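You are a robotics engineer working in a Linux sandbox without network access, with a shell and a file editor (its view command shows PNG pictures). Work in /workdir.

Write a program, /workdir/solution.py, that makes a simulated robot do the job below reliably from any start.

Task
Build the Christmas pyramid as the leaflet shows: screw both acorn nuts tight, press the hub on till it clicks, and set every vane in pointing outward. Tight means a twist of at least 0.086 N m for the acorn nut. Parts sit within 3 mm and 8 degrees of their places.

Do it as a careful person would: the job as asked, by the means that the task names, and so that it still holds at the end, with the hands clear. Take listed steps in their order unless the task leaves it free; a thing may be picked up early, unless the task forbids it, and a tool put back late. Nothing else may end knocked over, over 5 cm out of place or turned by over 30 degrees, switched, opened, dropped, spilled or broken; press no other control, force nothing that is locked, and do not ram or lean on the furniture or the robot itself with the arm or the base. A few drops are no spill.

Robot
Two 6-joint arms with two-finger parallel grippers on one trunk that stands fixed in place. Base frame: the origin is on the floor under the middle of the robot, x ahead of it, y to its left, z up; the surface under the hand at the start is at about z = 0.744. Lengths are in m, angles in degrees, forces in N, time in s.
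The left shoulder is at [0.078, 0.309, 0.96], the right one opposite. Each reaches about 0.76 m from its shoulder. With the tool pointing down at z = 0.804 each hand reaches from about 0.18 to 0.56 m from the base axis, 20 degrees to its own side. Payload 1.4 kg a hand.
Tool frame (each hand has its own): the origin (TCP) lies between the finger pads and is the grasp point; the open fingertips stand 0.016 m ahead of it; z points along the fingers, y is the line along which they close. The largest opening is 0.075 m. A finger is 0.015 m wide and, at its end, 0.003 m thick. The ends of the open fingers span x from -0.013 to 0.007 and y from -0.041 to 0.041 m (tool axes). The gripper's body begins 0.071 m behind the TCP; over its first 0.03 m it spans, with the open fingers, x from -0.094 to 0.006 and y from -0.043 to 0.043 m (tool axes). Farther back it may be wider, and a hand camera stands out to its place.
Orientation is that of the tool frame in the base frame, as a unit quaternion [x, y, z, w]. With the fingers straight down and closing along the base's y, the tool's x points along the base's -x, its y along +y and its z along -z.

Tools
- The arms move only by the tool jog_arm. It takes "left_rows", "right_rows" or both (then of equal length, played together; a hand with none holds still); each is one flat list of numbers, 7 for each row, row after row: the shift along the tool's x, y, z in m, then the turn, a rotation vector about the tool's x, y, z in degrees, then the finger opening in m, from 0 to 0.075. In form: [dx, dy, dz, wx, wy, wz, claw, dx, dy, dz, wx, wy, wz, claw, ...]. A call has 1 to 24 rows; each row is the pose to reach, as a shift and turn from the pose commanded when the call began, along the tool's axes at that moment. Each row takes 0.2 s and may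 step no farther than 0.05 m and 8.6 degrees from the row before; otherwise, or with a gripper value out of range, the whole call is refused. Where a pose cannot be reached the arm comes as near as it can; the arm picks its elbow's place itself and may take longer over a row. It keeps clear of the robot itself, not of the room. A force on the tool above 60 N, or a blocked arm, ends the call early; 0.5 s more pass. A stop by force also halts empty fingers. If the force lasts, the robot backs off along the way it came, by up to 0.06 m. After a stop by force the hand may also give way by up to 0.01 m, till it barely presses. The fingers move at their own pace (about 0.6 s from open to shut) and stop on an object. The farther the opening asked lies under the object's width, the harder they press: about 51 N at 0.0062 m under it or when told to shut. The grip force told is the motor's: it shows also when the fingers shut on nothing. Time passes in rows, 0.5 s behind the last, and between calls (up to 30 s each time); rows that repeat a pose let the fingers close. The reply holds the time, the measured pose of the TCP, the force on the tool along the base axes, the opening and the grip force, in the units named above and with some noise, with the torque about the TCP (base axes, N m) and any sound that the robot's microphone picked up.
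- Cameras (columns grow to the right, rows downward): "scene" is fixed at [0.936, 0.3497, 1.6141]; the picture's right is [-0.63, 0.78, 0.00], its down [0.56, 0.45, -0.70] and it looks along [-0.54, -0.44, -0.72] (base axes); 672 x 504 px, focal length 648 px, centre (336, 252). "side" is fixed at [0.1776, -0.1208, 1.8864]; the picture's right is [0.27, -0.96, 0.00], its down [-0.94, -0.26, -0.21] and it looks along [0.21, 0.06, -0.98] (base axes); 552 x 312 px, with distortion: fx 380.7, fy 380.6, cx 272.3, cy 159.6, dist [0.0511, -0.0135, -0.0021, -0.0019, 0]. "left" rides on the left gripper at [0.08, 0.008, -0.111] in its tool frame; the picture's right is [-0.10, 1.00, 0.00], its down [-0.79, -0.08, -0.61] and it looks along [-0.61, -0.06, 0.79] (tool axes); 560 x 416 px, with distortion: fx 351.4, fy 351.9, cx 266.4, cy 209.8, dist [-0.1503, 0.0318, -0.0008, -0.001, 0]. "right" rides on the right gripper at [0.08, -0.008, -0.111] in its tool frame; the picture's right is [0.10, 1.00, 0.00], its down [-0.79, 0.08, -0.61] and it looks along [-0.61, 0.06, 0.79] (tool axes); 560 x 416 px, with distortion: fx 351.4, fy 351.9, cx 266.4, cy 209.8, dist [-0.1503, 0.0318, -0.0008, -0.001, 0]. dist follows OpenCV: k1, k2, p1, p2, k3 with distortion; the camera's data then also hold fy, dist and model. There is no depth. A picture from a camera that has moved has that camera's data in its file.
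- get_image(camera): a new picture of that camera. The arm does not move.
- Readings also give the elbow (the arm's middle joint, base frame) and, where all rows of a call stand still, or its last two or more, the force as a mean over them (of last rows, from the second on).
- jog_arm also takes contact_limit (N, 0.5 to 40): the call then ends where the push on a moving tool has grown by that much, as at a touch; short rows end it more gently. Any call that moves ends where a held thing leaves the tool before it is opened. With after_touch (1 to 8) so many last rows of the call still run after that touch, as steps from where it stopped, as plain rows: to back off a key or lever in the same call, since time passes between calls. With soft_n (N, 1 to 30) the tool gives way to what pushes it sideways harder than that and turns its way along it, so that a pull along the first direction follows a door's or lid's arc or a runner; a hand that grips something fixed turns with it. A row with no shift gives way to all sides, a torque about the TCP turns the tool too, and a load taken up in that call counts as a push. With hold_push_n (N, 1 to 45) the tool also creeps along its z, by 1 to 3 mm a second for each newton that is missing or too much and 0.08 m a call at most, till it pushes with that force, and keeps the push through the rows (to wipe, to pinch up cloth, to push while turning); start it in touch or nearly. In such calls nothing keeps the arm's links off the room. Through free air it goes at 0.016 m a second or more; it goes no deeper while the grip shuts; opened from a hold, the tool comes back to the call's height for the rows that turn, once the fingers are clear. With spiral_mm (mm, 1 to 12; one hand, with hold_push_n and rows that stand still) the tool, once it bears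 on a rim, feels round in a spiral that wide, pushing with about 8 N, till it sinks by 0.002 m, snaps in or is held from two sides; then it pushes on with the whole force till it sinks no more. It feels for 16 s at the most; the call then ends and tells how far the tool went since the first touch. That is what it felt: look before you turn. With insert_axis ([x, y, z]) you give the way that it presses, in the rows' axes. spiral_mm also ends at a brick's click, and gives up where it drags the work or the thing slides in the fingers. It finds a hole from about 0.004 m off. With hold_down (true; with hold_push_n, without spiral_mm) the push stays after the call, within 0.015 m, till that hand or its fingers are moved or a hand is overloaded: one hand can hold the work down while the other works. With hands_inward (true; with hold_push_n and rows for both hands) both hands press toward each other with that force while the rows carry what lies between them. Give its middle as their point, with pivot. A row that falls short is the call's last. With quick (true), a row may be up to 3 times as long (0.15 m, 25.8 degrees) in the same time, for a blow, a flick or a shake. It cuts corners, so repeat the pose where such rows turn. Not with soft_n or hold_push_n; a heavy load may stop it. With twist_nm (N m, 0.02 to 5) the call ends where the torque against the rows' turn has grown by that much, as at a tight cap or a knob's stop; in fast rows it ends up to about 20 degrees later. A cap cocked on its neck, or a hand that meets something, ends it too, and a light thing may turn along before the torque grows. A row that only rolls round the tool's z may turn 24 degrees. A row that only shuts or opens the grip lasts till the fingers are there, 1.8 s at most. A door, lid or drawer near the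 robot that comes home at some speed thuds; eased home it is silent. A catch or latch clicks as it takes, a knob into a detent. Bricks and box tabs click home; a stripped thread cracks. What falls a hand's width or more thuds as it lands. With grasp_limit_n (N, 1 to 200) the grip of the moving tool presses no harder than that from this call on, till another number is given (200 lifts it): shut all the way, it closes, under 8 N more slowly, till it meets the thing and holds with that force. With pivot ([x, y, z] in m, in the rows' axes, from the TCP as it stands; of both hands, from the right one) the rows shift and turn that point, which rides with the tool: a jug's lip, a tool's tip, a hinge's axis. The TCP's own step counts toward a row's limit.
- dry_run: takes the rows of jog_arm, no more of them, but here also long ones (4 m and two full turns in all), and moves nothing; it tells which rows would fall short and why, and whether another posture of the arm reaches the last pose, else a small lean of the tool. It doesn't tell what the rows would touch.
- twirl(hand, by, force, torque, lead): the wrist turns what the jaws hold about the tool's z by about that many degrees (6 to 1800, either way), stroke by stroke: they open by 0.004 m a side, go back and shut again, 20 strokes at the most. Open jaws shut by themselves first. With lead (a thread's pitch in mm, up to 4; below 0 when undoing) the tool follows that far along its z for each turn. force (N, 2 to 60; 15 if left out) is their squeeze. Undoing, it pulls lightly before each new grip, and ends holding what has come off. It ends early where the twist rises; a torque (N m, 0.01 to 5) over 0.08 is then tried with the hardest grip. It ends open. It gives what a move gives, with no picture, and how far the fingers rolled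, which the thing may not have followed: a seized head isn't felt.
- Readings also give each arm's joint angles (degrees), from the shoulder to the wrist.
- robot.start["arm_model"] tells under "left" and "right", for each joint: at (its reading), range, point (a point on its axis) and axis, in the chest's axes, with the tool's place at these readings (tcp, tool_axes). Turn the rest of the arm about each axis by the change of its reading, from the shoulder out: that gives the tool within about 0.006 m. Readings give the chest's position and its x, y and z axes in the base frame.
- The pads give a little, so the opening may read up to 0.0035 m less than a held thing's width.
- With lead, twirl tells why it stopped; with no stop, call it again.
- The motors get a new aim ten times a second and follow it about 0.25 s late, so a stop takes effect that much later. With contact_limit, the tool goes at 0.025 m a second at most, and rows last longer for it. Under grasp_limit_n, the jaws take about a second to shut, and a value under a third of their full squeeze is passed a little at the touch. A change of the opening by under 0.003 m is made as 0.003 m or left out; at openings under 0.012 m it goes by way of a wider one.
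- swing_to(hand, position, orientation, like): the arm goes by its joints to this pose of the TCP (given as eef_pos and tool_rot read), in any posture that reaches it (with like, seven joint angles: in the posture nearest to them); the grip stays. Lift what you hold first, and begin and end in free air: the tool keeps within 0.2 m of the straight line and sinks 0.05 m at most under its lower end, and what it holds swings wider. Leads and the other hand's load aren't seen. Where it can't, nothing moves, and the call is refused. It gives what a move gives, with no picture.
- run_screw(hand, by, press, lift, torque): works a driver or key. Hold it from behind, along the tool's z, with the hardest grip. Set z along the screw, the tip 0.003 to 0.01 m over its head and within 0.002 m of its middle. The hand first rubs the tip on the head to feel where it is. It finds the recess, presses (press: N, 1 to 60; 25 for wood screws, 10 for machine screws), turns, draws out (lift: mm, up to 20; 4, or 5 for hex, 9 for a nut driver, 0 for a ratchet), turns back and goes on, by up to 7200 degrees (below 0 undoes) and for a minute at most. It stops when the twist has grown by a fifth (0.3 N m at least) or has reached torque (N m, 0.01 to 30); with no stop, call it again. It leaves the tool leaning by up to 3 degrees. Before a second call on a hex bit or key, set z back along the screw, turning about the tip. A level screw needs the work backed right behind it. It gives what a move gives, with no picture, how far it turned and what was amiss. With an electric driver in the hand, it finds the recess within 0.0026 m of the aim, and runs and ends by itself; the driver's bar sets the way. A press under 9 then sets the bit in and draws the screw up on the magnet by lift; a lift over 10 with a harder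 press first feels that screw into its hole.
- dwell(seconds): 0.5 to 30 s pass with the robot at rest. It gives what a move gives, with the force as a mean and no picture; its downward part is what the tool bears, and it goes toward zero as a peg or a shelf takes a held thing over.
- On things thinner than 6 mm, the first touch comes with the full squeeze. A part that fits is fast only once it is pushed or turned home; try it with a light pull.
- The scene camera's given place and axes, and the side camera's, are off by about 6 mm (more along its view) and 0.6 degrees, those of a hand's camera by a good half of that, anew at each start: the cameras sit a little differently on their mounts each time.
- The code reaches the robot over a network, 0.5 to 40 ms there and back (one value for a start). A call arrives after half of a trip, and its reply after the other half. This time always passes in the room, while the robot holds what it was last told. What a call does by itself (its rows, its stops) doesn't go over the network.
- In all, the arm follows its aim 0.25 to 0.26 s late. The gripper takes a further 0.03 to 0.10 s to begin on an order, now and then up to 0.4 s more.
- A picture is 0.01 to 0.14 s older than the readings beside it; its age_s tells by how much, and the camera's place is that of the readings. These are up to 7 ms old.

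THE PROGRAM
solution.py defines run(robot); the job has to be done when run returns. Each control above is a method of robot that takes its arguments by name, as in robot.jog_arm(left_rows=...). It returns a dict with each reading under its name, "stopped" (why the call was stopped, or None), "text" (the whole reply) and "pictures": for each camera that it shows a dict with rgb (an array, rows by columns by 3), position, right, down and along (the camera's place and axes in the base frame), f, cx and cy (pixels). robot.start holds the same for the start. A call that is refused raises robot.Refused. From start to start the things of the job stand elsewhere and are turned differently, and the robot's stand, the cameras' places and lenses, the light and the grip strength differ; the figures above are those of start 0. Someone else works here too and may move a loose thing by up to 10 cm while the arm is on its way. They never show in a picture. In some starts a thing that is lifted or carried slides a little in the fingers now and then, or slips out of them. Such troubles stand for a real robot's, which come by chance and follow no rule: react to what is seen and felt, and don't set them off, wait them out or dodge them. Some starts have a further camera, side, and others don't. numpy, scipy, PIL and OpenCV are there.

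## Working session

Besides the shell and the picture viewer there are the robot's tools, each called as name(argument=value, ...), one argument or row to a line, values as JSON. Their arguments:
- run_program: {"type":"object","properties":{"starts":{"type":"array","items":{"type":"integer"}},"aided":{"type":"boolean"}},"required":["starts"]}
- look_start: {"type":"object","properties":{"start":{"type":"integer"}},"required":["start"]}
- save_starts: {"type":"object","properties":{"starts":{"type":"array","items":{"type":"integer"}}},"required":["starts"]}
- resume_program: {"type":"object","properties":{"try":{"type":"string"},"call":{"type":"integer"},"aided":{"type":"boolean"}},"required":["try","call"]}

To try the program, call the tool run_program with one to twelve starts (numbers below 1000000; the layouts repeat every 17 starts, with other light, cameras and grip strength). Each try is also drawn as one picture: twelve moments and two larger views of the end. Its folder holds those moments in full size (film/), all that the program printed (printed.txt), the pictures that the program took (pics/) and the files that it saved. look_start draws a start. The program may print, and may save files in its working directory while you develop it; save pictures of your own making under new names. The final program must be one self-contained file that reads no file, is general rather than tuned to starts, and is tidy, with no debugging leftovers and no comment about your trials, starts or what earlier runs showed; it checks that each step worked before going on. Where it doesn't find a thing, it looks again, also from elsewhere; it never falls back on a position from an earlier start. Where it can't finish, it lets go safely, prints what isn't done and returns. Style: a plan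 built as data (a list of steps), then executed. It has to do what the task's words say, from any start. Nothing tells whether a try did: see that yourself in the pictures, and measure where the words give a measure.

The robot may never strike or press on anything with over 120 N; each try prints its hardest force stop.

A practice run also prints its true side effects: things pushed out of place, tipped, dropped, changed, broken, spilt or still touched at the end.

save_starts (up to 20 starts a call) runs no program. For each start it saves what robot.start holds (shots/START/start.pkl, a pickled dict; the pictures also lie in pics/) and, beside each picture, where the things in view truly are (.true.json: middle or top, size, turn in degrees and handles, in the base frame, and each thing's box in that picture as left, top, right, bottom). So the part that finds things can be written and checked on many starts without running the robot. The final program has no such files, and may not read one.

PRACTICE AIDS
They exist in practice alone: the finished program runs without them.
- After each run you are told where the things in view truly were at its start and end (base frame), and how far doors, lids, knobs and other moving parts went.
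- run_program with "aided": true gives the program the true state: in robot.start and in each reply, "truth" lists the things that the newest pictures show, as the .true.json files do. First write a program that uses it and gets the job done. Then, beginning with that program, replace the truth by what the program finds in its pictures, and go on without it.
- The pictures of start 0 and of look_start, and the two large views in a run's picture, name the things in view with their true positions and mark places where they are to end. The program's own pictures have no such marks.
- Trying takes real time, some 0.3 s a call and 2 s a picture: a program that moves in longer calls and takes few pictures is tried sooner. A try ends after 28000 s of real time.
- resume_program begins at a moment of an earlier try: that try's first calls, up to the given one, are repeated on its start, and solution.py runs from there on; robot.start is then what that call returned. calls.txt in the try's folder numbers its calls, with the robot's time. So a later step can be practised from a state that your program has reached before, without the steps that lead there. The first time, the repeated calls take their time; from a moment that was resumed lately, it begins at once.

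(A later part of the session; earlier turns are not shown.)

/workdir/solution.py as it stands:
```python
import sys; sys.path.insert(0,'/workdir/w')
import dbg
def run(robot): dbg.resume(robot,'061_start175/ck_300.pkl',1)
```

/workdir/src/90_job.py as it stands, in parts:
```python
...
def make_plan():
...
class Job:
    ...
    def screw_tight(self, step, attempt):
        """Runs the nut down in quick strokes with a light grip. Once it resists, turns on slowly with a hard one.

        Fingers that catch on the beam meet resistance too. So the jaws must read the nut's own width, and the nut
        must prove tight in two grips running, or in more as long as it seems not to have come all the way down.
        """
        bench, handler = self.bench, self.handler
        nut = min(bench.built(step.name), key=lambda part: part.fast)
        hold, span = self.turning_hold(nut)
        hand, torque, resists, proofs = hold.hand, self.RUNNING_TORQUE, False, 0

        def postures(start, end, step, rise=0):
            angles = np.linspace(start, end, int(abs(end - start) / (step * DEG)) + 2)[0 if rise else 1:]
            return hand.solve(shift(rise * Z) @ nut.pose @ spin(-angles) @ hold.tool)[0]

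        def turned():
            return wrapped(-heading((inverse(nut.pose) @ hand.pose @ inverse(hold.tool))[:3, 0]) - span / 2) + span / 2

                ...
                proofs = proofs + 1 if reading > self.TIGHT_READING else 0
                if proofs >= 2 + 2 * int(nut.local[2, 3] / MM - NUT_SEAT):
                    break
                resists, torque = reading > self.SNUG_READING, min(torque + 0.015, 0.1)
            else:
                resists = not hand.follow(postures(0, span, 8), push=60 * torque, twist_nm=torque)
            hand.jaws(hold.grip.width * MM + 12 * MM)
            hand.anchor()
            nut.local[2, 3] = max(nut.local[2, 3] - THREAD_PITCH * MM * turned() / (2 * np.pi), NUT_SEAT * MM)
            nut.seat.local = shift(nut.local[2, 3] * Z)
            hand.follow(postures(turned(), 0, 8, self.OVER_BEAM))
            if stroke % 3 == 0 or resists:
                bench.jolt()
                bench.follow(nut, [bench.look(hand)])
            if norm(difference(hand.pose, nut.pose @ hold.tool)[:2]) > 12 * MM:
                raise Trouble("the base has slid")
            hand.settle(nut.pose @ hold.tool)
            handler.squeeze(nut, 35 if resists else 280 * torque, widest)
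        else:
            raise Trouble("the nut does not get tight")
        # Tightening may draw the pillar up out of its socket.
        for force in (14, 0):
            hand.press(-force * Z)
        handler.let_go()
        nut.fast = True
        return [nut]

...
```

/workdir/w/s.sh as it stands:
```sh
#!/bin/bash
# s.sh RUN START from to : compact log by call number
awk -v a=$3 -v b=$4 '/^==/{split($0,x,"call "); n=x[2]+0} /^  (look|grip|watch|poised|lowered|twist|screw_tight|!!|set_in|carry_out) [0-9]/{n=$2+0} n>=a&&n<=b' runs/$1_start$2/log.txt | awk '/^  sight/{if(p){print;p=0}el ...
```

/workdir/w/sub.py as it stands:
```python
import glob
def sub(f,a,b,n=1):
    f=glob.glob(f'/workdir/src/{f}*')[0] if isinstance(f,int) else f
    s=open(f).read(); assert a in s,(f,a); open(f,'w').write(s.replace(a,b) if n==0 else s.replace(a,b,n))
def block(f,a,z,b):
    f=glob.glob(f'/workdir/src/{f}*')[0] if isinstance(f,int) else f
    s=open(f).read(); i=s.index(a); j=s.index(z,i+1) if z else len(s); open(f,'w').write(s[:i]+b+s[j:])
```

```bash
cd /workdir && X="look" bash w/s.sh 062 175 0 999 | cut -c1-160 | head -60; cd w; cat > e136.py <<'E'
from sub import *
sub(90,"hand, torque, resists, proofs = hold.hand, self.RUNNING_TORQUE, False, 0","hand, torque, resists, proofs, turns = hold.hand, self.RUNNING_TORQUE, False, 0, []")
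sub(90,"""            nut.local[2, 3] = max(nut.local[2, 3] - THREAD_PITCH * MM * turned() / (2 * np.pi), NUT_SEAT * MM)
""","""            turns.append(turned() / (2 * np.pi))
            nut.local[2, 3] = max(nut.local[2, 3] - THREAD_PITCH * MM * turns[-1], NUT_SEAT * MM)
""")
sub(90,"""        # Tightening may draw the pillar up out of its socket.
""","""        print(f"The nut resists {reading:.2f} N m after {sum(turns):.1f} turns.")
        # Tightening may draw the pillar up out of its socket.
""")
E
python e136.py; cd ..; cat src/*.py > solution.py; awk 'length>120' solution.py; wc solution.py; python -m pyflakes solution.py 2>&1 | head; head -40 solution.py; grep -n "open(\|pickle\|print(" solution.py
```

```text
== set in tea light attempt 0 call 300 t 673
 inspect tea light [-206. 232. -11.] tilt 0
 examine 0.72 tea light [-206. 231. -11.] tilt 0
 choose take tea light L pose 0 grip 0 yaw 0 lean -180 cost inf
 choose take tea light L pose 0 grip 0 yaw 0 lean -180 cost inf
set in tea light: the tea light cannot be taken where it lies
== set in tea light attempt 1 call 306 t 695
 inspect tea light [-206. 231. -11.] tilt 0
 examine 0.71 tea light [-206. 231. -11.] tilt 0
 choose take tea light L pose 0 grip 0 yaw 0 lean -180 cost inf
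 choose take tea light L pose 0 grip 0 yaw 0 lean -180 cost inf
set in tea light: the tea light cannot be taken where it lies
== set in tea light attempt 2 call 312 t 718
 inspect tea light [-206. 231. -11.] tilt 0
 examine 0.71 tea light [-206. 231. -11.] tilt 0
 choose take tea light L pose 0 grip 0 yaw 0 lean -180 cost inf
 choose take tea light L pose 0 grip 0 yaw 0 lean -180 cost inf
set in tea light: the tea light cannot be taken where it lies
== set in tea light attempt 3 call 318 t 741
 inspect tea light [-206. 231. -11.] tilt 0
 examine 0.73 tea light [-206. 232. -11.] tilt 0
 choose take tea light L pose 0 grip 0 yaw 150 lean -28 cost 4.4
 pick tea light q 0.82 37 [-0.1 0.6 0 0 0 0]
 jaws 330 w 36.8
 grip 330 [-1.3 0.1 -0.3 0.3 0.3 -0.3] w 36.8
 !! 332 jog_arm ["left hand out of reach, approached as far as the arm can: row 4 (row 4: the arm wo
set in tea light: no clear way for the left hand
 put_down [-206. 232. -11.] [0 0 1.]
== set in tea light attempt 4 call 337 t 792
 inspect tea light [-205. 232. -9.] tilt 0
 examine 0.72 tea light [-204. 232. -11.] tilt 0
 choose take tea light L pose 0 grip 0 yaw 225 lean -28 cost 5.7
 pick tea light q 0.91 40 [-0.2 -0.7 0 0 0 0]
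 jaws 349 w 36.8
 grip 349 [-0.7 0.7 -0.1 0.1 0.2 0.1] w 36.8
 watch 354 2 angle 65 dist 312
 sight tea light q 0.85 158 [-1.1 -0.3 -1.1 0.7 -13.2 1.] 0.75/49 0.85/109
 watch 360 2 angle 84 dist 251
 sight tea light q 0.87 168 [-0.2 -0.2 0.4 0.5 0.2 0.7] 0.75/69 0.89/99
 poised 363 [0.4 0 0.7 0 -0.1 0]
 lowered 365 True [-0.1 -0.3 1.3 -0.2 0.2 0] w 37.1
 sight tea light q 0.90 123 [-0.3 -0.2 0.2 0.2 0 0.2] 0.86/40 0.92/83
 sits [0.2 -0.2 1.6 -0.4 0.2 0]
 still_there tea light q 0.90 156 [-0.2 -0.4 -0.8 -1.7 0.3 0] 0.83/64 0.90/92
undone []
END
  2739  17544 146482 solution.py
python3.13: No module named pyflakes
"""Builds the Christmas pyramid as its leaflet shows.

The plan is a list of steps (see make_plan) that Job works through. The kit and its parts are known by their shapes
alone: where they are comes from fitting those shapes to the edges in the cameras' pictures. Since the arms are soft
and their readings are off, each hand learns where it truly is from the same pictures. Every step is checked by sight,
touch or sound; a part that has moved, slipped or fallen is looked for and taken up again.
"""

import contextlib
import functools
import itertools
import re
from collections import Counter, namedtuple
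from dataclasses import dataclass

import cv2
import numpy as np
from scipy.linalg import block_diag
from scipy.ndimage import maximum_filter
from scipy.sparse.csgraph import dijkstra
from scipy.spatial import ConvexHull
from scipy.spatial.transform import Rotation

MM = 0.001
DEG = np.pi / 180
HANDS = ("left", "right")
X, Y, Z = np.eye(3)
RANDOM = np.random.default_rng(0)


# ---------------------------------------------------------------------------
# Poses: 4 x 4 matrices. Most helpers also take stacks of them.
# ---------------------------------------------------------------------------

def norm(v):
    return np.sqrt(np.sum(np.square(v), axis=-1))


def unit(v):
    v = np.asarray(v, float)
2444:                print(f"{step.action} {step.name}: {trouble}")
2666:        print(f"The nut resists {reading:.2f} N m after {sum(turns):.1f} turns.")
2736:        print(f"Stopped: {trouble}.")
2739:    print("Not done: " + ", ".join(undone) if undone else "The pyramid is built.")
```

```bash
cd /workdir && cp solution.py bak/solution_v2.py && rm -rf bak/src_c15 && cp -r src bak/src_c15 && python -c "import solution; print(len(solution.make_plan()))" && rm -rf __pycache__
```

```text
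24
```

run_program(
  starts=[181,182,183,184,185,186,187,188,189,190,191,192],
)

```text
start 181: the program ran to its end; ended at 1875 s after 892 calls; force stops 0; side effects: none; picture: runs/063_start181/film.png
truly, at the start (base frame, m): carousel with spindle middle [0.474, 0.152, 0.84], turned -11.0 degrees; turned angel middle [0.359, 0.311, 0.785], turned -35.0 degrees; turned spruce middle [0.453, 0.38, 0.786], turned -97.0 degrees; turned pillar middle [0.504, 0.277, 0.834], turned -94.0 degrees; turned pillar middle [0.508, 0.336, 0.834], turned -94.0 degrees; cross beam middle [0.232, -0.003, 0.774], turned -94.0 degrees; pyramid vane middle [0.428, -0.199, 0.787], turned -4.0 degrees; pyramid vane middle [0.422, -0.279, 0.787], turned -4.0 degrees; pyramid vane middle [0.416, -0.359, 0.787], turned -4.0 degrees; pyramid vane middle [0.279, -0.188, 0.787], turned -4.0 degrees; pyramid vane middle [0.273, -0.267, 0.787], turned -4.0 degrees; pyramid vane middle [0.267, -0.347, 0.787], turned -4.0 degrees; wax tea light middle [0.243, 0.126, 0.769], turned 136.0 degrees; wax tea light middle [0.273, 0.214, 0.769], turned -94.0 degrees; wax tea light middle [0.269, 0.308, 0.769], turned -141.0 degrees; wax tea light middle [0.341, 0.397, 0.766], turned -48.0 degrees
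truly, at the end (base frame, m): carousel with spindle middle [0.391, -0.015, 0.861], turned 45.0 degrees; turned angel middle [0.413, -0.037, 0.809], turned -88.0 degrees; turned spruce middle [0.369, 0.007, 0.81], turned -35.0 degrees; turned pillar middle [0.385, -0.089, 0.838], turned 172.0 degrees; turned pillar middle [0.397, 0.058, 0.838], turned -98.0 degrees; cross beam middle [0.391, -0.016, 0.896], turned -95.0 degrees; pyramid vane middle [0.328, 0.002, 0.947], turned 165.0 degrees; pyramid vane middle [0.374, 0.048, 0.947], turned 105.0 degrees; pyramid vane middle [0.345, -0.061, 0.947], turned -135.0 degrees; pyramid vane middle [0.438, 0.031, 0.947], turned 45.0 degrees; pyramid vane middle [0.454, -0.032, 0.947], turned -15.0 degrees; pyramid vane middle [0.408, -0.078, 0.947], turned -75.0 degrees; wax tea light middle [0.452, -0.071, 0.781], turned 144.0 degrees; wax tea light middle [0.461, 0.03, 0.781], turned -10.0 degrees; wax tea light middle [0.322, -0.062, 0.781], turned 58.0 degrees; wax tea light middle [0.331, 0.041, 0.781], turned -88.0 degrees
set in carousel: the carousel is not where it was
The nut resists 0.17 N m after 5.8 turns.
The nut resists 0.19 N m after 5.8 turns.
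set in vane: the vane cannot be set down as it is held
The pyramid is built.

start 182: the program ran to its end; ended at 1840 s after 856 calls; force stops 0; side effects: none; picture: runs/063_start182/film.png
truly, at the start (base frame, m): carousel with spindle middle [0.437, 0.206, 0.833], turned -58.0 degrees; turned angel middle [0.418, 0.465, 0.752], turned -13.0 degrees; turned spruce middle [0.344, 0.398, 0.778], turned -125.0 degrees; turned pillar middle [0.454, 0.306, 0.827], turned -88.0 degrees; turned pillar middle [0.452, 0.366, 0.827], turned -88.0 degrees; cross beam middle [0.215, -0.002, 0.767], turned -88.0 degrees; pyramid vane middle [0.432, -0.175, 0.78], turned 2.0 degrees; pyramid vane middle [0.435, -0.255, 0.78], turned 2.0 degrees; pyramid vane middle [0.438, -0.335, 0.78], turned 2.0 degrees; pyramid vane middle [0.282, -0.18, 0.78], turned 2.0 degrees; pyramid vane middle [0.285, -0.26, 0.78], turned 2.0 degrees; pyramid vane middle [0.288, -0.34, 0.78], turned 2.0 degrees; wax tea light middle [0.282, 0.255, 0.762], turned -177.0 degrees; wax tea light middle [0.232, 0.219, 0.762], turned -88.0 degrees; wax tea light middle [0.229, 0.289, 0.762], turned -88.0 degrees; wax tea light middle [0.246, 0.388, 0.762], turned 94.0 degrees
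truly, at the end (base frame, m): carousel with spindle middle [0.375, 0.003, 0.854], turned 178.0 degrees; turned angel middle [0.376, 0.034, 0.802], turned -174.0 degrees; turned spruce middle [0.375, -0.028, 0.802], turned 151.0 degrees; turned pillar middle [0.377, -0.071, 0.831], turned 177.0 degrees; turned pillar middle [0.374, 0.077, 0.831], turned -92.0 degrees; cross beam middle [0.376, 0.002, 0.889], turned -89.0 degrees; pyramid vane middle [0.416, 0.054, 0.94], turned 52.0 degrees; pyramid vane middle [0.352, 0.064, 0.94], turned 112.0 degrees; pyramid vane middle [0.44, -0.006, 0.94], turned -9.0 degrees; pyramid vane middle [0.311, 0.013, 0.94], turned 172.0 degrees; pyramid vane middle [0.4, -0.058, 0.94], turned -68.0 degrees; pyramid vane middle [0.334, -0.048, 0.94], turned -128.0 degrees; wax tea light middle [0.44, 0.055, 0.774], turned -112.0 degrees; wax tea light middle [0.442, -0.047, 0.774], turned 5.0 degrees; wax tea light middle [0.311, -0.049, 0.774], turned -139.0 degrees; wax tea light middle [0.309, 0.053, 0.774], turned 112.0 degrees
set in tea light: the tea light is not where it was
The nut resists 0.18 N m after 5.8 turns.
The nut resists 0.19 N m after 6.0 turns.
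The pyramid is built.

start 183: the program ran to its end; ended at 1832 s after 866 calls; force stops 0; side effects: none; picture: runs/063_start183/film.png
truly, at the start (base frame, m): carousel with spindle middle [0.539, 0.122, 0.832], turned 91.0 degrees; turned angel middle [0.377, 0.259, 0.778], turned 55.0 degrees; turned spruce middle [0.43, 0.252, 0.778], turned 178.0 degrees; turned pillar middle [0.56, 0.195, 0.827], turned -93.0 degrees; turned pillar middle [0.563, 0.255, 0.827], turned -93.0 degrees; cross beam middle [0.295, -0.091, 0.767], turned -93.0 degrees; pyramid vane middle [0.496, -0.282, 0.78], turned -3.0 degrees; pyramid vane middle [0.491, -0.362, 0.78], turned -3.0 degrees; pyramid vane middle [0.487, -0.442, 0.78], turned -3.0 degrees; pyramid vane middle [0.346, -0.274, 0.78], turned -3.0 degrees; pyramid vane middle [0.342, -0.354, 0.78], turned -3.0 degrees; pyramid vane middle [0.337, -0.434, 0.78], turned -3.0 degrees; wax tea light middle [0.327, 0.057, 0.762], turned -93.0 degrees; wax tea light middle [0.315, 0.254, 0.762], turned -76.0 degrees; wax tea light middle [0.531, 0.316, 0.75], turned 89.0 degrees; wax tea light middle [0.356, 0.322, 0.756], turned 46.0 degrees
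truly, at the end (base frame, m): carousel with spindle middle [0.454, -0.1, 0.853], turned 155.0 degrees; turned angel middle [0.467, -0.072, 0.802], turned -93.0 degrees; turned spruce middle [0.441, -0.128, 0.802], turned -152.0 degrees; turned pillar middle [0.45, -0.173, 0.831], turned -96.0 degrees; turned pillar middle [0.458, -0.026, 0.831], turned -96.0 degrees; cross beam middle [0.455, -0.1, 0.889], turned -93.0 degrees; pyramid vane middle [0.51, -0.134, 0.94], turned -31.0 degrees; pyramid vane middle [0.452, -0.165, 0.94], turned -91.0 degrees; pyramid vane middle [0.511, -0.068, 0.94], turned 29.0 degrees; pyramid vane middle [0.455, -0.034, 0.94], turned 89.0 degrees; pyramid vane middle [0.397, -0.131, 0.94], turned -151.0 degrees; pyramid vane middle [0.398, -0.066, 0.94], turned 149.0 degrees; wax tea light middle [0.516, -0.154, 0.774], turned -131.0 degrees; wax tea light middle [0.522, -0.052, 0.774], turned -36.0 degrees; wax tea light middle [0.392, -0.045, 0.774], turned 55.0 degrees; wax tea light middle [0.386, -0.147, 0.774], turned -75.0 degrees
The nut resists 0.18 N m after 5.9 turns.
The nut resists 0.17 N m after 5.9 turns.
The pyramid is built.

start 184: the program ran to its end; ended at 2001 s after 897 calls; force stops 0; side effects: none; picture: runs/063_start184/film.png
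truly, at the start (base frame, m): carousel with spindle middle [0.457, 0.132, 0.831], turned -65.0 degrees; turned angel middle [0.43, 0.233, 0.777], turned 52.0 degrees; turned spruce middle [0.377, 0.392, 0.75], turned -18.0 degrees; turned pillar middle [0.485, 0.23, 0.825], turned -95.0 degrees; turned pillar middle [0.49, 0.29, 0.825], turned -95.0 degrees; cross beam middle [0.212, -0.048, 0.765], turned -95.0 degrees; pyramid vane middle [0.407, -0.245, 0.778], turned -5.0 degrees; pyramid vane middle [0.4, -0.325, 0.778], turned -5.0 degrees; pyramid vane middle [0.393, -0.404, 0.778], turned -5.0 degrees; pyramid vane middle [0.257, -0.232, 0.778], turned -5.0 degrees; pyramid vane middle [0.251, -0.312, 0.778], turned -5.0 degrees; pyramid vane middle [0.244, -0.392, 0.778], turned -5.0 degrees; wax tea light middle [0.215, 0.086, 0.76], turned -45.0 degrees; wax tea light middle [0.284, 0.192, 0.76], turned -65.0 degrees; wax tea light middle [0.289, 0.289, 0.76], turned 88.0 degrees; wax tea light middle [0.289, 0.358, 0.756], turned 59.0 degrees
truly, at the end (base frame, m): carousel with spindle middle [0.37, -0.061, 0.852], turned -15.0 degrees; turned angel middle [0.362, -0.091, 0.801], turned 109.0 degrees; turned spruce middle [0.378, -0.031, 0.801], turned -54.0 degrees; turned pillar middle [0.364, -0.135, 0.829], turned -98.0 degrees; turned pillar middle [0.377, 0.012, 0.829], turned -98.0 degrees; cross beam middle [0.371, -0.061, 0.887], turned -95.0 degrees; pyramid vane middle [0.41, -0.009, 0.938], turned 52.0 degrees; pyramid vane middle [0.345, 0.0, 0.938], turned 112.0 degrees; pyramid vane middle [0.305, -0.052, 0.938], turned 172.0 degrees; pyramid vane middle [0.329, -0.112, 0.938], turned -128.0 degrees; pyramid vane middle [0.395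, -0.122, 0.938], turned -68.0 degrees; pyramid vane middle [0.435, -0.07, 0.938], turned -8.0 degrees; wax tea light middle [0.431, -0.118, 0.772], turned -43.0 degrees; wax tea light middle [0.44, -0.016, 0.772], turned 15.0 degrees; wax tea light middle [0.301, -0.106, 0.772], turned 92.0 degrees; wax tea light middle [0.31, -0.004, 0.772], turned 22.0 degrees
The nut resists 0.18 N m after 5.8 turns.
set in nut: the nut cannot be taken where it lies
The nut resists 0.20 N m after 6.0 turns.
The pyramid is built.

start 185: the program ran to its end; ended at 1871 s after 866 calls; force stops 0; side effects: none; picture: runs/063_start185/film.png
truly, at the start (base frame, m): carousel with spindle middle [0.535, 0.201, 0.826], turned -56.0 degrees; turned angel middle [0.445, 0.31, 0.771], turned -26.0 degrees; turned spruce middle [0.362, 0.324, 0.772], turned 13.0 degrees; turned pillar middle [0.548, 0.302, 0.82], turned -86.0 degrees; turned pillar middle [0.543, 0.362, 0.82], turned -86.0 degrees; cross beam middle [0.32, -0.015, 0.76], turned -86.0 degrees; pyramid vane middle [0.543, -0.18, 0.773], turned 4.0 degrees; pyramid vane middle [0.549, -0.259, 0.773], turned 4.0 degrees; pyramid vane middle [0.554, -0.339, 0.773], turned 4.0 degrees; pyramid vane middle [0.393, -0.19, 0.773], turned 4.0 degrees; pyramid vane middle [0.399, -0.27, 0.773], turned 4.0 degrees; pyramid vane middle [0.405, -0.35, 0.773], turned 4.0 degrees; wax tea light middle [0.273, 0.221, 0.751], turned -69.0 degrees; wax tea light middle [0.347, 0.253, 0.755], turned 43.0 degrees; wax tea light middle [0.477, 0.407, 0.751], turned -170.0 degrees; wax tea light middle [0.306, 0.377, 0.755], turned 52.0 degrees
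truly, at the end (base frame, m): carousel with spindle middle [0.478, -0.004, 0.847], turned 77.0 degrees; turned angel middle [0.448, 0.003, 0.795], turned -53.0 degrees; turned spruce middle [0.508, -0.011, 0.796], turned -65.0 degrees; turned pillar middle [0.483, -0.077, 0.824], turned -90.0 degrees; turned pillar middle [0.474, 0.07, 0.824], turned -89.0 degrees; cross beam middle [0.479, -0.003, 0.882], turned -86.0 degrees; pyramid vane middle [0.417, 0.02, 0.933], turned 159.0 degrees; pyramid vane middle [0.427, -0.044, 0.933], turned -141.0 degrees; pyramid vane middle [0.488, -0.068, 0.933], turned -81.0 degrees; pyramid vane middle [0.529, 0.037, 0.933], turned 39.0 degrees; pyramid vane middle [0.468, 0.061, 0.933], turned 99.0 degrees; pyramid vane middle [0.539, -0.027, 0.933], turned -21.0 degrees; wax tea light middle [0.547, -0.05, 0.767], turned 172.0 degrees; wax tea light middle [0.54, 0.052, 0.767], turned -31.0 degrees; wax tea light middle [0.41, 0.043, 0.767], turned 139.0 degrees; wax tea light middle [0.417, -0.059, 0.767], turned -157.0 degrees
The nut resists 0.17 N m after 5.8 turns.
The nut resists 0.22 N m after 5.9 turns.
The pyramid is built.

start 186: the program ran to its end; ended at 1983 s after 975 calls; force stops 0; side effects: none; picture: runs/063_start186/film.png
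truly, at the start (base frame, m): carousel with spindle middle [0.494, 0.185, 0.827], turned -67.0 degrees; turned angel middle [0.473, 0.422, 0.746], turned 148.0 degrees; turned spruce middle [0.461, 0.327, 0.773], turned 112.0 degrees; turned pillar middle [0.525, 0.282, 0.821], turned -97.0 degrees; turned pillar middle [0.533, 0.342, 0.821], turned -97.0 degrees; cross beam middle [0.243, 0.014, 0.761], turned -97.0 degrees; pyramid vane middle [0.43, -0.19, 0.774], turned -7.0 degrees; pyramid vane middle [0.421, -0.269, 0.774], turned -7.0 degrees; pyramid vane middle [0.411, -0.349, 0.774], turned -7.0 degrees; pyramid vane middle [0.281, -0.172, 0.774], turned -7.0 degrees; pyramid vane middle [0.272, -0.252, 0.774], turned -7.0 degrees; pyramid vane middle [0.262, -0.331, 0.774], turned -7.0 degrees; wax tea light middle [0.227, 0.148, 0.752], turned 76.0 degrees; wax tea light middle [0.283, 0.252, 0.756], turned 33.0 degrees; wax tea light middle [0.31, 0.309, 0.756], turned 76.0 degrees; wax tea light middle [0.338, 0.381, 0.756], turned 82.0 degrees
truly, at the end (base frame, m): carousel with spindle middle [0.401, -0.005, 0.848], turned -172.0 degrees; turned angel middle [0.405, -0.036, 0.797], turned -98.0 degrees; turned spruce middle [0.395, 0.025, 0.797], turned 177.0 degrees; turned pillar middle [0.391, -0.078, 0.825], turned 169.0 degrees; turned pillar middle [0.41, 0.068, 0.825], turned -95.0 degrees; cross beam middle [0.401, -0.005, 0.883], turned -98.0 degrees; pyramid vane middle [0.41, -0.07, 0.934], turned -82.0 degrees; pyramid vane middle [0.461, -0.03, 0.934], turned -22.0 degrees; pyramid vane middle [0.452, 0.036, 0.934], turned 38.0 degrees; pyramid vane middle [0.392, 0.06, 0.934], turned 98.0 degrees; pyramid vane middle [0.349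, -0.045, 0.934], turned -142.0 degrees; pyramid vane middle [0.34, 0.02, 0.934], turned 158.0 degrees; wax tea light middle [0.473, 0.037, 0.768], turned 154.0 degrees; wax tea light middle [0.458, -0.065, 0.768], turned 31.0 degrees; wax tea light middle [0.33, -0.047, 0.768], turned 59.0 degrees; wax tea light middle [0.343, 0.054, 0.768], turned 73.0 degrees
set in carousel: the carousel is not where it was
The nut resists 0.18 N m after 6.1 turns.
The nut resists 0.18 N m after 6.1 turns.
set in vane: the vane cannot be set down as it is held
The pyramid is built.

start 187: the program ran to its end; ended at 1779 s after 836 calls; force stops 0; side effects: none; picture: runs/063_start187/film.png
truly, at the start (base frame, m): carousel with spindle middle [0.526, 0.007, 0.835], turned -171.0 degrees; turned angel middle [0.485, 0.249, 0.769], turned -110.0 degrees; turned spruce middle [0.336, 0.182, 0.781], turned 5.0 degrees; turned pillar middle [0.557, 0.122, 0.829], turned -96.0 degrees; turned pillar middle [0.563, 0.182, 0.829], turned -96.0 degrees; cross beam middle [0.28, -0.152, 0.769], turned -96.0 degrees; pyramid vane middle [0.472, -0.351, 0.782], turned -6.0 degrees; pyramid vane middle [0.464, -0.431, 0.782], turned -6.0 degrees; pyramid vane middle [0.456, -0.511, 0.782], turned -6.0 degrees; pyramid vane middle [0.322, -0.337, 0.782], turned -6.0 degrees; pyramid vane middle [0.314, -0.416, 0.782], turned -6.0 degrees; pyramid vane middle [0.307, -0.496, 0.782], turned -6.0 degrees; wax tea light middle [0.341, 0.044, 0.764], turned 177.0 degrees; wax tea light middle [0.269, 0.069, 0.76], turned -146.0 degrees; wax tea light middle [0.332, 0.135, 0.764], turned -96.0 degrees; wax tea light middle [0.336, 0.26, 0.759], turned -126.0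 degrees
truly, at the end (base frame, m): carousel with spindle middle [0.437, -0.171, 0.856], turned 115.0 degrees; turned angel middle [0.465, -0.158, 0.805], turned 166.0 degrees; turned spruce middle [0.409, -0.185, 0.805], turned -42.0 degrees; turned pillar middle [0.426, -0.244, 0.833], turned -102.0 degrees; turned pillar middle [0.448, -0.098, 0.833], turned -102.0 degrees; cross beam middle [0.437, -0.171, 0.891], turned 82.0 degrees; pyramid vane middle [0.423, -0.235, 0.942], turned -102.0 degrees; pyramid vane middle [0.375, -0.191, 0.942], turned -162.0 degrees; pyramid vane middle [0.388, -0.128, 0.942], turned 138.0 degrees; pyramid vane middle [0.451, -0.107, 0.942], turned 78.0 degrees; pyramid vane middle [0.486, -0.215, 0.942], turned -42.0 degrees; pyramid vane middle [0.499, -0.151, 0.942], turned 18.0 degrees; wax tea light middle [0.509, -0.13, 0.776], turned 160.0 degrees; wax tea light middle [0.494, -0.231, 0.776], turned 148.0 degrees; wax tea light middle [0.365, -0.212, 0.776], turned -108.0 degrees; wax tea light middle [0.38, -0.111, 0.776], turned -156.0 degrees
The nut resists 0.17 N m after 5.8 turns.
The nut resists 0.22 N m after 5.9 turns.
The pyramid is built.

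start 188: the program ran to its end; ended at 2012 s after 937 calls; force stops 0; side effects: none; picture: runs/063_start188/film.png
truly, at the start (base frame, m): carousel with spindle middle [0.505, 0.116, 0.828], turned -57.0 degrees; turned angel middle [0.36, 0.215, 0.773], turned 146.0 degrees; turned spruce middle [0.535, 0.378, 0.746], turned 16.0 degrees; turned pillar middle [0.52, 0.217, 0.822], turned -87.0 degrees; turned pillar middle [0.517, 0.277, 0.822], turned -87.0 degrees; cross beam middle [0.286, -0.095, 0.762], turned -87.0 degrees; pyramid vane middle [0.506, -0.264, 0.775], turned 3.0 degrees; pyramid vane middle [0.51, -0.344, 0.775], turned 3.0 degrees; pyramid vane middle [0.514, -0.424, 0.775], turned 3.0 degrees; pyramid vane middle [0.356, -0.272, 0.775], turned 3.0 degrees; pyramid vane middle [0.36, -0.352, 0.775], turned 3.0 degrees; pyramid vane middle [0.364, -0.432, 0.775], turned 3.0 degrees; wax tea light middle [0.303, 0.056, 0.757], turned -87.0 degrees; wax tea light middle [0.251, 0.303, 0.757], turned 43.0 degrees; wax tea light middle [0.284, 0.226, 0.757], turned 105.0 degrees; wax tea light middle [0.396, 0.319, 0.753], turned 1.0 degrees
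truly, at the end (base frame, m): carousel with spindle middle [0.445, -0.087, 0.849], turned -97.0 degrees; turned angel middle [0.414, -0.084, 0.797], turned 30.0 degrees; turned spruce middle [0.476, -0.091, 0.797], turned 44.0 degrees; turned pillar middle [0.449, -0.161, 0.826], turned -91.0 degrees; turned pillar middle [0.442, -0.013, 0.826], turned -90.0 degrees; cross beam middle [0.446, -0.087, 0.884], turned 92.0 degrees; pyramid vane middle [0.497, -0.127, 0.935], turned -37.0 degrees; pyramid vane middle [0.506, -0.062, 0.934], turned 23.0 degrees; pyramid vane middle [0.437, -0.152, 0.935], turned -97.0 degrees; pyramid vane middle [0.453, -0.022, 0.935], turned 83.0 degrees; pyramid vane middle [0.393, -0.048, 0.935], turned 143.0 degrees; pyramid vane middle [0.385, -0.113, 0.935], turned -157.0 degrees; wax tea light middle [0.513, -0.136, 0.769], turned -124.0 degrees; wax tea light middle [0.382, -0.142, 0.769], turned -126.0 degrees; wax tea light middle [0.508, -0.033, 0.769], turned -164.0 degrees; wax tea light middle [0.377, -0.039, 0.769], turned -38.0 degrees
The nut resists 0.17 N m after 6.1 turns.
set in nut: the nut cannot be set down as it is held
The nut resists 0.19 N m after 5.9 turns.
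The pyramid is built.

start 189: the program ran to its end; ended at 2129 s after 980 calls; force stops 0; side effects: none; picture: runs/063_start189/film.png
truly, at the start (base frame, m): carousel with spindle middle [0.525, 0.25, 0.83], turned -59.0 degrees; turned angel middle [0.443, 0.386, 0.776], turned -14.0 degrees; turned spruce middle [0.47, 0.499, 0.749], turned 169.0 degrees; turned pillar middle [0.544, 0.35, 0.825], turned -89.0 degrees; turned pillar middle [0.543, 0.41, 0.825], turned -89.0 degrees; cross beam middle [0.3, 0.046, 0.765], turned -89.0 degrees; pyramid vane middle [0.514, -0.131, 0.777], turned 1.0 degrees; pyramid vane middle [0.515, -0.21, 0.777], turned 1.0 degrees; pyramid vane middle [0.516, -0.29, 0.777], turned 1.0 degrees; pyramid vane middle [0.364, -0.133, 0.777], turned 1.0 degrees; pyramid vane middle [0.365, -0.213, 0.777], turned 1.0 degrees; pyramid vane middle [0.366, -0.293, 0.777], turned 1.0 degrees; wax tea light middle [0.278, 0.265, 0.76], turned 63.0 degrees; wax tea light middle [0.26, 0.404, 0.755], turned -69.0 degrees; wax tea light middle [0.35, 0.356, 0.76], turned 177.0 degrees; wax tea light middle [0.329, 0.432, 0.76], turned 6.0 degrees
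truly, at the end (base frame, m): carousel with spindle middle [0.46, 0.05, 0.851], turned 50.0 degrees; turned angel middle [0.483, 0.029, 0.8], turned -7.0 degrees; turned spruce middle [0.436, 0.069, 0.8], turned 113.0 degrees; turned pillar middle [0.46, -0.025, 0.829], turned 177.0 degrees; turned pillar middle [0.459, 0.123, 0.829], turned -93.0 degrees; cross beam middle [0.46, 0.049, 0.887], turned -89.0 degrees; pyramid vane middle [0.43, 0.108, 0.937], turned 117.0 degrees; pyramid vane middle [0.394, 0.053, 0.937], turned 177.0 degrees; pyramid vane middle [0.424, -0.005, 0.937], turned -123.0 degrees; pyramid vane middle [0.495, 0.104, 0.937], turned 57.0 degrees; pyramid vane middle [0.525, 0.046, 0.937], turned -3.0 degrees; pyramid vane middle [0.489, -0.009, 0.937], turned -63.0 degrees; wax tea light middle [0.526, 0.0, 0.772], turned -80.0 degrees; wax tea light middle [0.524, 0.101, 0.772], turned 13.0 degrees; wax tea light middle [0.395, -0.003, 0.772], turned 92.0 degrees; wax tea light middle [0.394, 0.099, 0.772], turned -11.0 degrees
The nut resists 0.17 N m after 5.9 turns.
The nut resists 0.19 N m after 5.8 turns.
set in vane: the vane cannot be set down as it is held
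The pyramid is built.

start 190: the program ran to its end; ended at 1911 s after 882 calls; force stops 0; side effects: none; picture: runs/063_start190/film.png
truly, at the start (base frame, m): carousel with spindle middle [0.507, 0.141, 0.823], turned -65.0 degrees; turned angel middle [0.439, 0.302, 0.769], turned -82.0 degrees; turned spruce middle [0.485, 0.392, 0.742], turned 44.0 degrees; turned pillar middle [0.534, 0.239, 0.818], turned -95.0 degrees; turned pillar middle [0.539, 0.299, 0.818], turned -95.0 degrees; cross beam middle [0.262, -0.04, 0.758], turned -95.0 degrees; pyramid vane middle [0.458, -0.236, 0.77], turned -5.0 degrees; pyramid vane middle [0.451, -0.316, 0.77], turned -5.0 degrees; pyramid vane middle [0.445, -0.395, 0.77], turned -5.0 degrees; pyramid vane middle [0.308, -0.224, 0.77], turned -5.0 degrees; pyramid vane middle [0.302, -0.304, 0.77], turned -5.0 degrees; pyramid vane middle [0.295, -0.383, 0.77], turned -5.0 degrees; wax tea light middle [0.298, 0.108, 0.753], turned -95.0 degrees; wax tea light middle [0.304, 0.178, 0.753], turned -95.0 degrees; wax tea light middle [0.309, 0.248, 0.753], turned -95.0 degrees; wax tea light middle [0.307, 0.306, 0.753], turned 179.0 degrees
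truly, at the end (base frame, m): carousel with spindle middle [0.421, -0.052, 0.844], turned 41.0 degrees; turned angel middle [0.441, -0.075, 0.793], turned 109.0 degrees; turned spruce middle [0.401, -0.028, 0.793], turned 162.0 degrees; turned pillar middle [0.414, -0.125, 0.822], turned -99.0 degrees; turned pillar middle [0.428, 0.022, 0.822], turned -98.0 degrees; cross beam middle [0.421, -0.051, 0.88], turned -95.0 degrees; pyramid vane middle [0.4, 0.01, 0.93], turned 108.0 degrees; pyramid vane middle [0.357, -0.038, 0.93], turned 168.0 degrees; pyramid vane middle [0.464, -0.003, 0.93], turned 48.0 degrees; pyramid vane middle [0.377, -0.101, 0.93], turned -132.0 degrees; pyramid vane middle [0.442, -0.114, 0.93], turned -72.0 degrees; pyramid vane middle [0.485, -0.065, 0.93], turned -12.0 degrees; wax tea light middle [0.481, -0.109, 0.765], turned -77.0 degrees; wax tea light middle [0.491, -0.007, 0.765], turned -95.0 degrees; wax tea light middle [0.352, -0.097, 0.765], turned 166.0 degrees; wax tea light middle [0.361, 0.005, 0.765], turned -145.0 degrees
set in carousel: the carousel is not where it was
The nut resists 0.21 N m after 5.8 turns.
The nut resists 0.20 N m after 5.8 turns.
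set in vane: the vane cannot be set down as it is held
The pyramid is built.

start 191: the program ran to its end; ended at 1934 s after 937 calls; force stops 0; side effects: none; picture: runs/063_start191/film.png
truly, at the start (base frame, m): carousel with spindle middle [0.574, 0.069, 0.833], turned -76.0 degrees; turned angel middle [0.535, 0.187, 0.778], turned -119.0 degrees; turned spruce middle [0.564, 0.237, 0.779], turned -79.0 degrees; turned pillar middle [0.601, 0.181, 0.827], turned -91.0 degrees; turned pillar middle [0.602, 0.241, 0.827], turned -91.0 degrees; cross beam middle [0.346, -0.113, 0.767], turned -91.0 degrees; pyramid vane middle [0.552, -0.298, 0.78], turned -1.0 degrees; pyramid vane middle [0.55, -0.378, 0.78], turned -1.0 degrees; pyramid vane middle [0.549, -0.458, 0.78], turned -1.0 degrees; pyramid vane middle [0.402, -0.294, 0.78], turned -1.0 degrees; pyramid vane middle [0.4, -0.374, 0.78], turned -1.0 degrees; pyramid vane middle [0.399, -0.454, 0.78], turned -1.0 degrees; wax tea light middle [0.339, 0.043, 0.762], turned -13.0 degrees; wax tea light middle [0.314, 0.116, 0.756], turned 0.0 degrees; wax tea light middle [0.421, 0.225, 0.762], turned 128.0 degrees; wax tea light middle [0.411, 0.301, 0.757], turned -101.0 degrees
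truly, at the end (base frame, m): carousel with spindle middle [0.505, -0.116, 0.854], turned -144.0 degrees; turned angel middle [0.523, -0.142, 0.802], turned 109.0 degrees; turned spruce middle [0.487, -0.091, 0.803], turned -130.0 degrees; turned pillar middle [0.503, -0.191, 0.831], turned -95.0 degrees; turned pillar middle [0.507, -0.043, 0.831], turned -95.0 degrees; cross beam middle [0.504, -0.116, 0.889], turned 89.0 degrees; pyramid vane middle [0.481, -0.055, 0.94], turned 111.0 degrees; pyramid vane middle [0.546, -0.066, 0.94], turned 51.0 degrees; pyramid vane middle [0.569, -0.127, 0.94], turned -9.0 degrees; pyramid vane middle [0.463, -0.167, 0.94], turned -129.0 degrees; pyramid vane middle [0.528, -0.178, 0.94], turned -69.0 degrees; pyramid vane middle [0.44, -0.106, 0.94], turned 171.0 degrees; wax tea light middle [0.571, -0.068, 0.774], turned -114.0 degrees; wax tea light middle [0.569, -0.169, 0.774], turned -69.0 degrees; wax tea light middle [0.438, -0.166, 0.774], turned 133.0 degrees; wax tea light middle [0.441, -0.064, 0.774], turned -162.0 degrees
The nut resists 0.18 N m after 5.8 turns.
The nut resists 0.22 N m after 5.9 turns.
The pyramid is built.

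start 192: the program ran to its end; ended at 2055 s after 1114 calls; force stops 0; side effects: none; picture: runs/063_start192/film.png
truly, at the start (base frame, m): carousel with spindle middle [0.452, 0.184, 0.825], turned -60.0 degrees; turned angel middle [0.424, 0.4, 0.759], turned 21.0 degrees; turned spruce middle [0.412, 0.326, 0.771], turned 71.0 degrees; turned pillar middle [0.472, 0.284, 0.82], turned -90.0 degrees; turned pillar middle [0.471, 0.344, 0.82], turned -90.0 degrees; cross beam middle [0.224, -0.016, 0.76], turned -90.0 degrees; pyramid vane middle [0.435, -0.196, 0.772], turned 0.0 degrees; pyramid vane middle [0.435, -0.276, 0.772], turned 0.0 degrees; pyramid vane middle [0.435, -0.356, 0.772], turned 0.0 degrees; pyramid vane middle [0.285, -0.196, 0.772], turned 0.0 degrees; pyramid vane middle [0.285, -0.276, 0.772], turned 0.0 degrees; pyramid vane middle [0.285, -0.356, 0.772], turned 0.0 degrees; wax tea light middle [0.247, 0.134, 0.755], turned -90.0 degrees; wax tea light middle [0.18, 0.215, 0.743], turned 167.0 degrees; wax tea light middle [0.247, 0.274, 0.755], turned -90.0 degrees; wax tea light middle [0.264, 0.347, 0.755], turned -18.0 degrees
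truly, at the end (base frame, m): carousel with spindle middle [0.386, -0.018, 0.846], turned 152.0 degrees; turned angel middle [0.4, 0.01, 0.795], turned 35.0 degrees; turned spruce middle [0.371, -0.046, 0.795], turned -107.0 degrees; turned pillar middle [0.385, -0.092, 0.824], turned -94.0 degrees; turned pillar middle [0.386, 0.056, 0.824], turned -93.0 degrees; cross beam middle [0.386, -0.018, 0.882], turned -91.0 degrees; pyramid vane middle [0.397, -0.082, 0.932], turned -80.0 degrees; pyramid vane middle [0.447, -0.04, 0.932], turned -20.0 degrees; pyramid vane middle [0.335, -0.059, 0.932], turned -140.0 degrees; pyramid vane middle [0.436, 0.024, 0.932], turned 40.0 degrees; pyramid vane middle [0.375, 0.047, 0.933], turned 100.0 degrees; pyramid vane middle [0.324, 0.005, 0.932], turned 160.0 degrees; wax tea light middle [0.451, 0.032, 0.767], turned -46.0 degrees; wax tea light middle [0.451, -0.069, 0.767], turned -123.0 degrees; wax tea light middle [0.32, -0.069, 0.767], turned 131.0 degrees; wax tea light middle [0.321, 0.034, 0.767], turned 8.0 degrees
The nut resists 0.17 N m after 6.4 turns.
The nut resists 0.17 N m after 6.4 turns.
The pyramid is built.
```

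```bash
cd /workdir && ls runs/063_start181 runs/063_start181/film && tail -5 runs/063_start181/calls.txt | cut -c1-200 && python - <<'E'
import cv2,glob,numpy as np
T=[]
for s in range(181,193):
    fs=sorted(glob.glob(f'runs/063_start{s}/pics/*.png'),key=lambda f:int(f.split('/')[-1].split('_')[0]))
    im=cv2.imread(fs[-1])[10:330,90:450].copy(); cv2.putText(im,str(s),(5,22),0,.7,(0,255,255),2); T.append(cv2.resize(im,None,fx=1.2,fy=1.2,interpolation=cv2.INTER_CUBIC))
cv2.imwrite('w/a.png',np.vstack([np.hstack(T[i:i+4]) for i in (0,4,8)]))
E
```

```text
runs/063_start181:
calls.txt
film
film.png
pics
printed.txt
solution.py

runs/063_start181/film:
00_0s.png
01_61s.png
02_98s.png
03_179s.png
04_293s.png
05_458s.png
06_644s.png
07_896s.png
08_1107s.png
09_1371s.png
10_1605s.png
11_1875s.png
888 1857.6 s get_image
889 1863.2 s jog_arm
890 1868.6 s jog_arm
891 1868.6 s get_image
892 1874.9 s jog_arm
```

View /workdir/w/a.png

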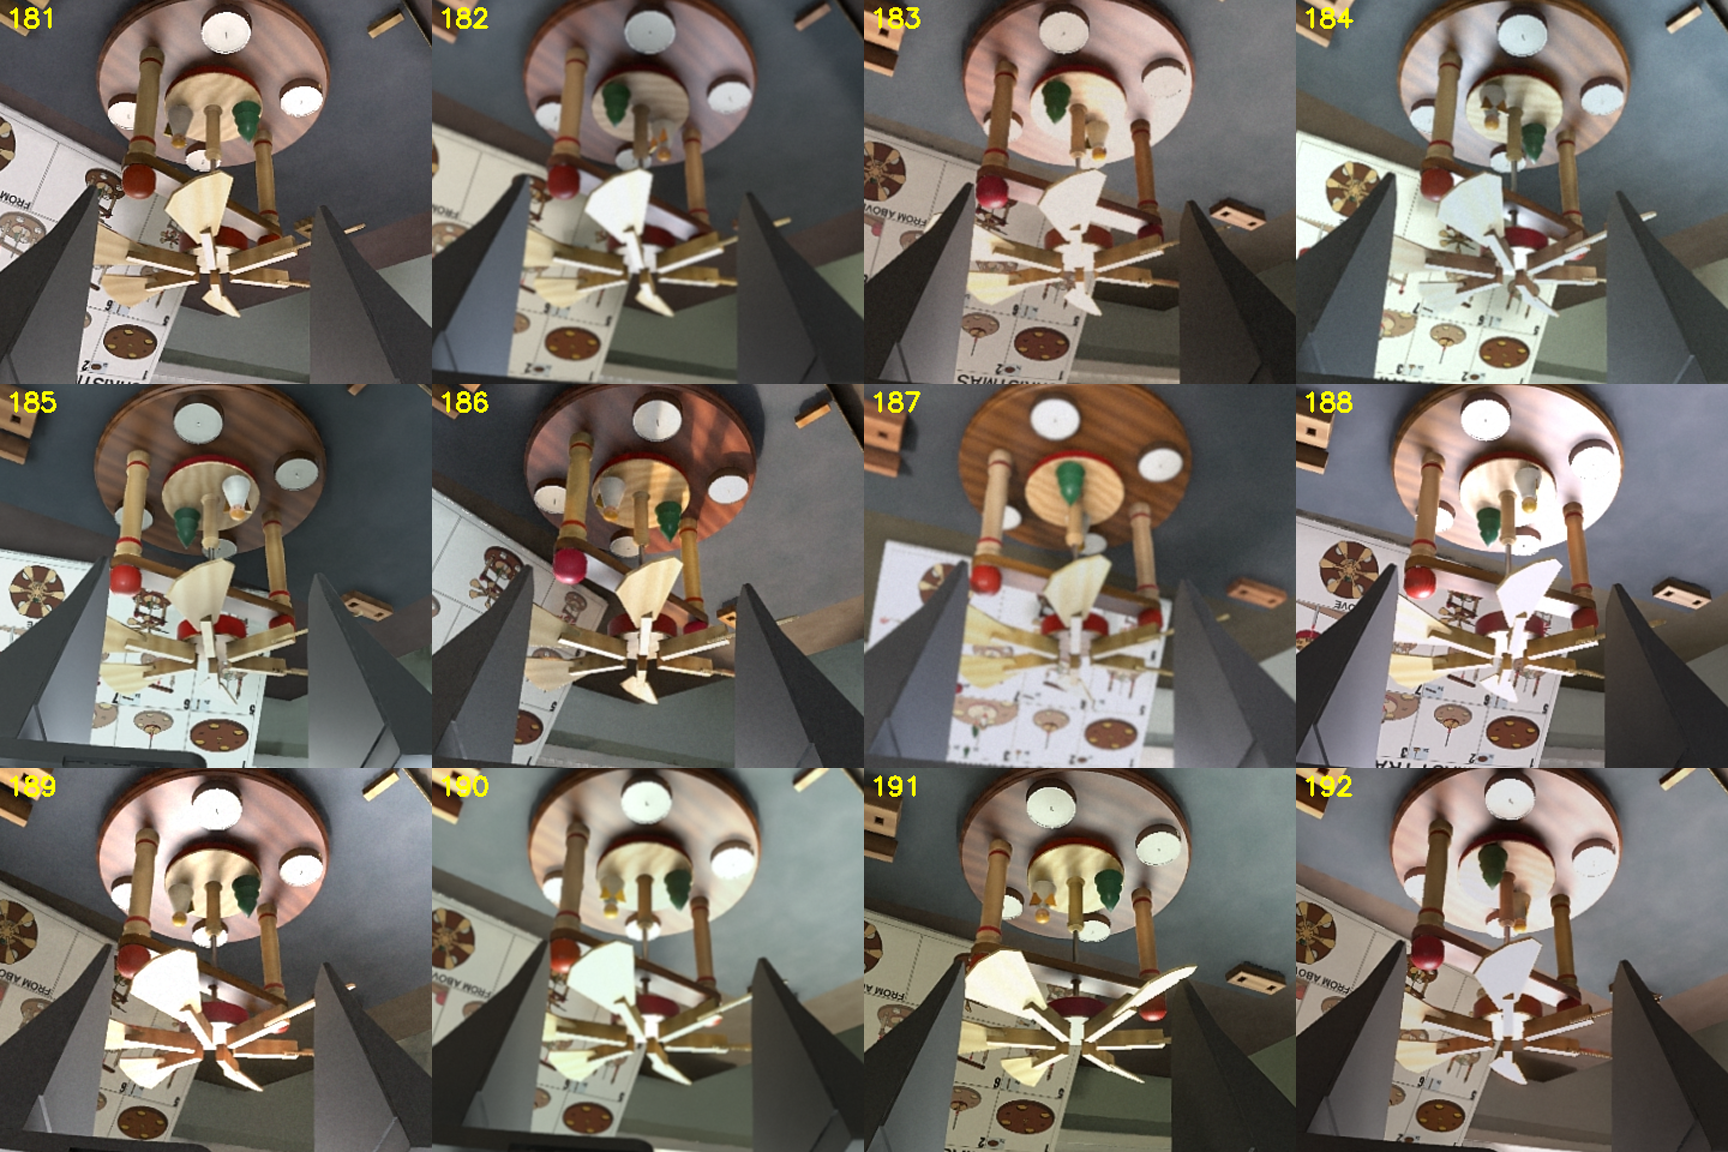

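```bash
cd /workdir && cat > w/ends.py <<'E'
import cv2,glob,sys,numpy as np
T=[]
for d in sorted(glob.glob(f'/workdir/runs/{sys.argv[1]}_start*')):
    fs=sorted(glob.glob(f'{d}/pics/*_{sys.argv[2]}.png'),key=lambda f:int(f.split('/')[-1].split('_')[0]))
    im=cv2.imread(fs[-1])[0:290,100:440][::-1,::-1].copy(); cv2.putText(im,d[-3:],(5,22),0,.7,(0,255,255),2); T.append(cv2.resize(im,None,fx=1.15,fy=1.15,interpolation=cv2.INTER_CUBIC))
cv2.imwrite('/workdir/w/'+sys.argv[3],np.vstack([np.hstack(T[i:i+4]) for i in (0,4,8)]))
E
python w/ends.py 063 left a.png; cmp solution.py bak/solution_v2.py && echo same
```

```text
same
```

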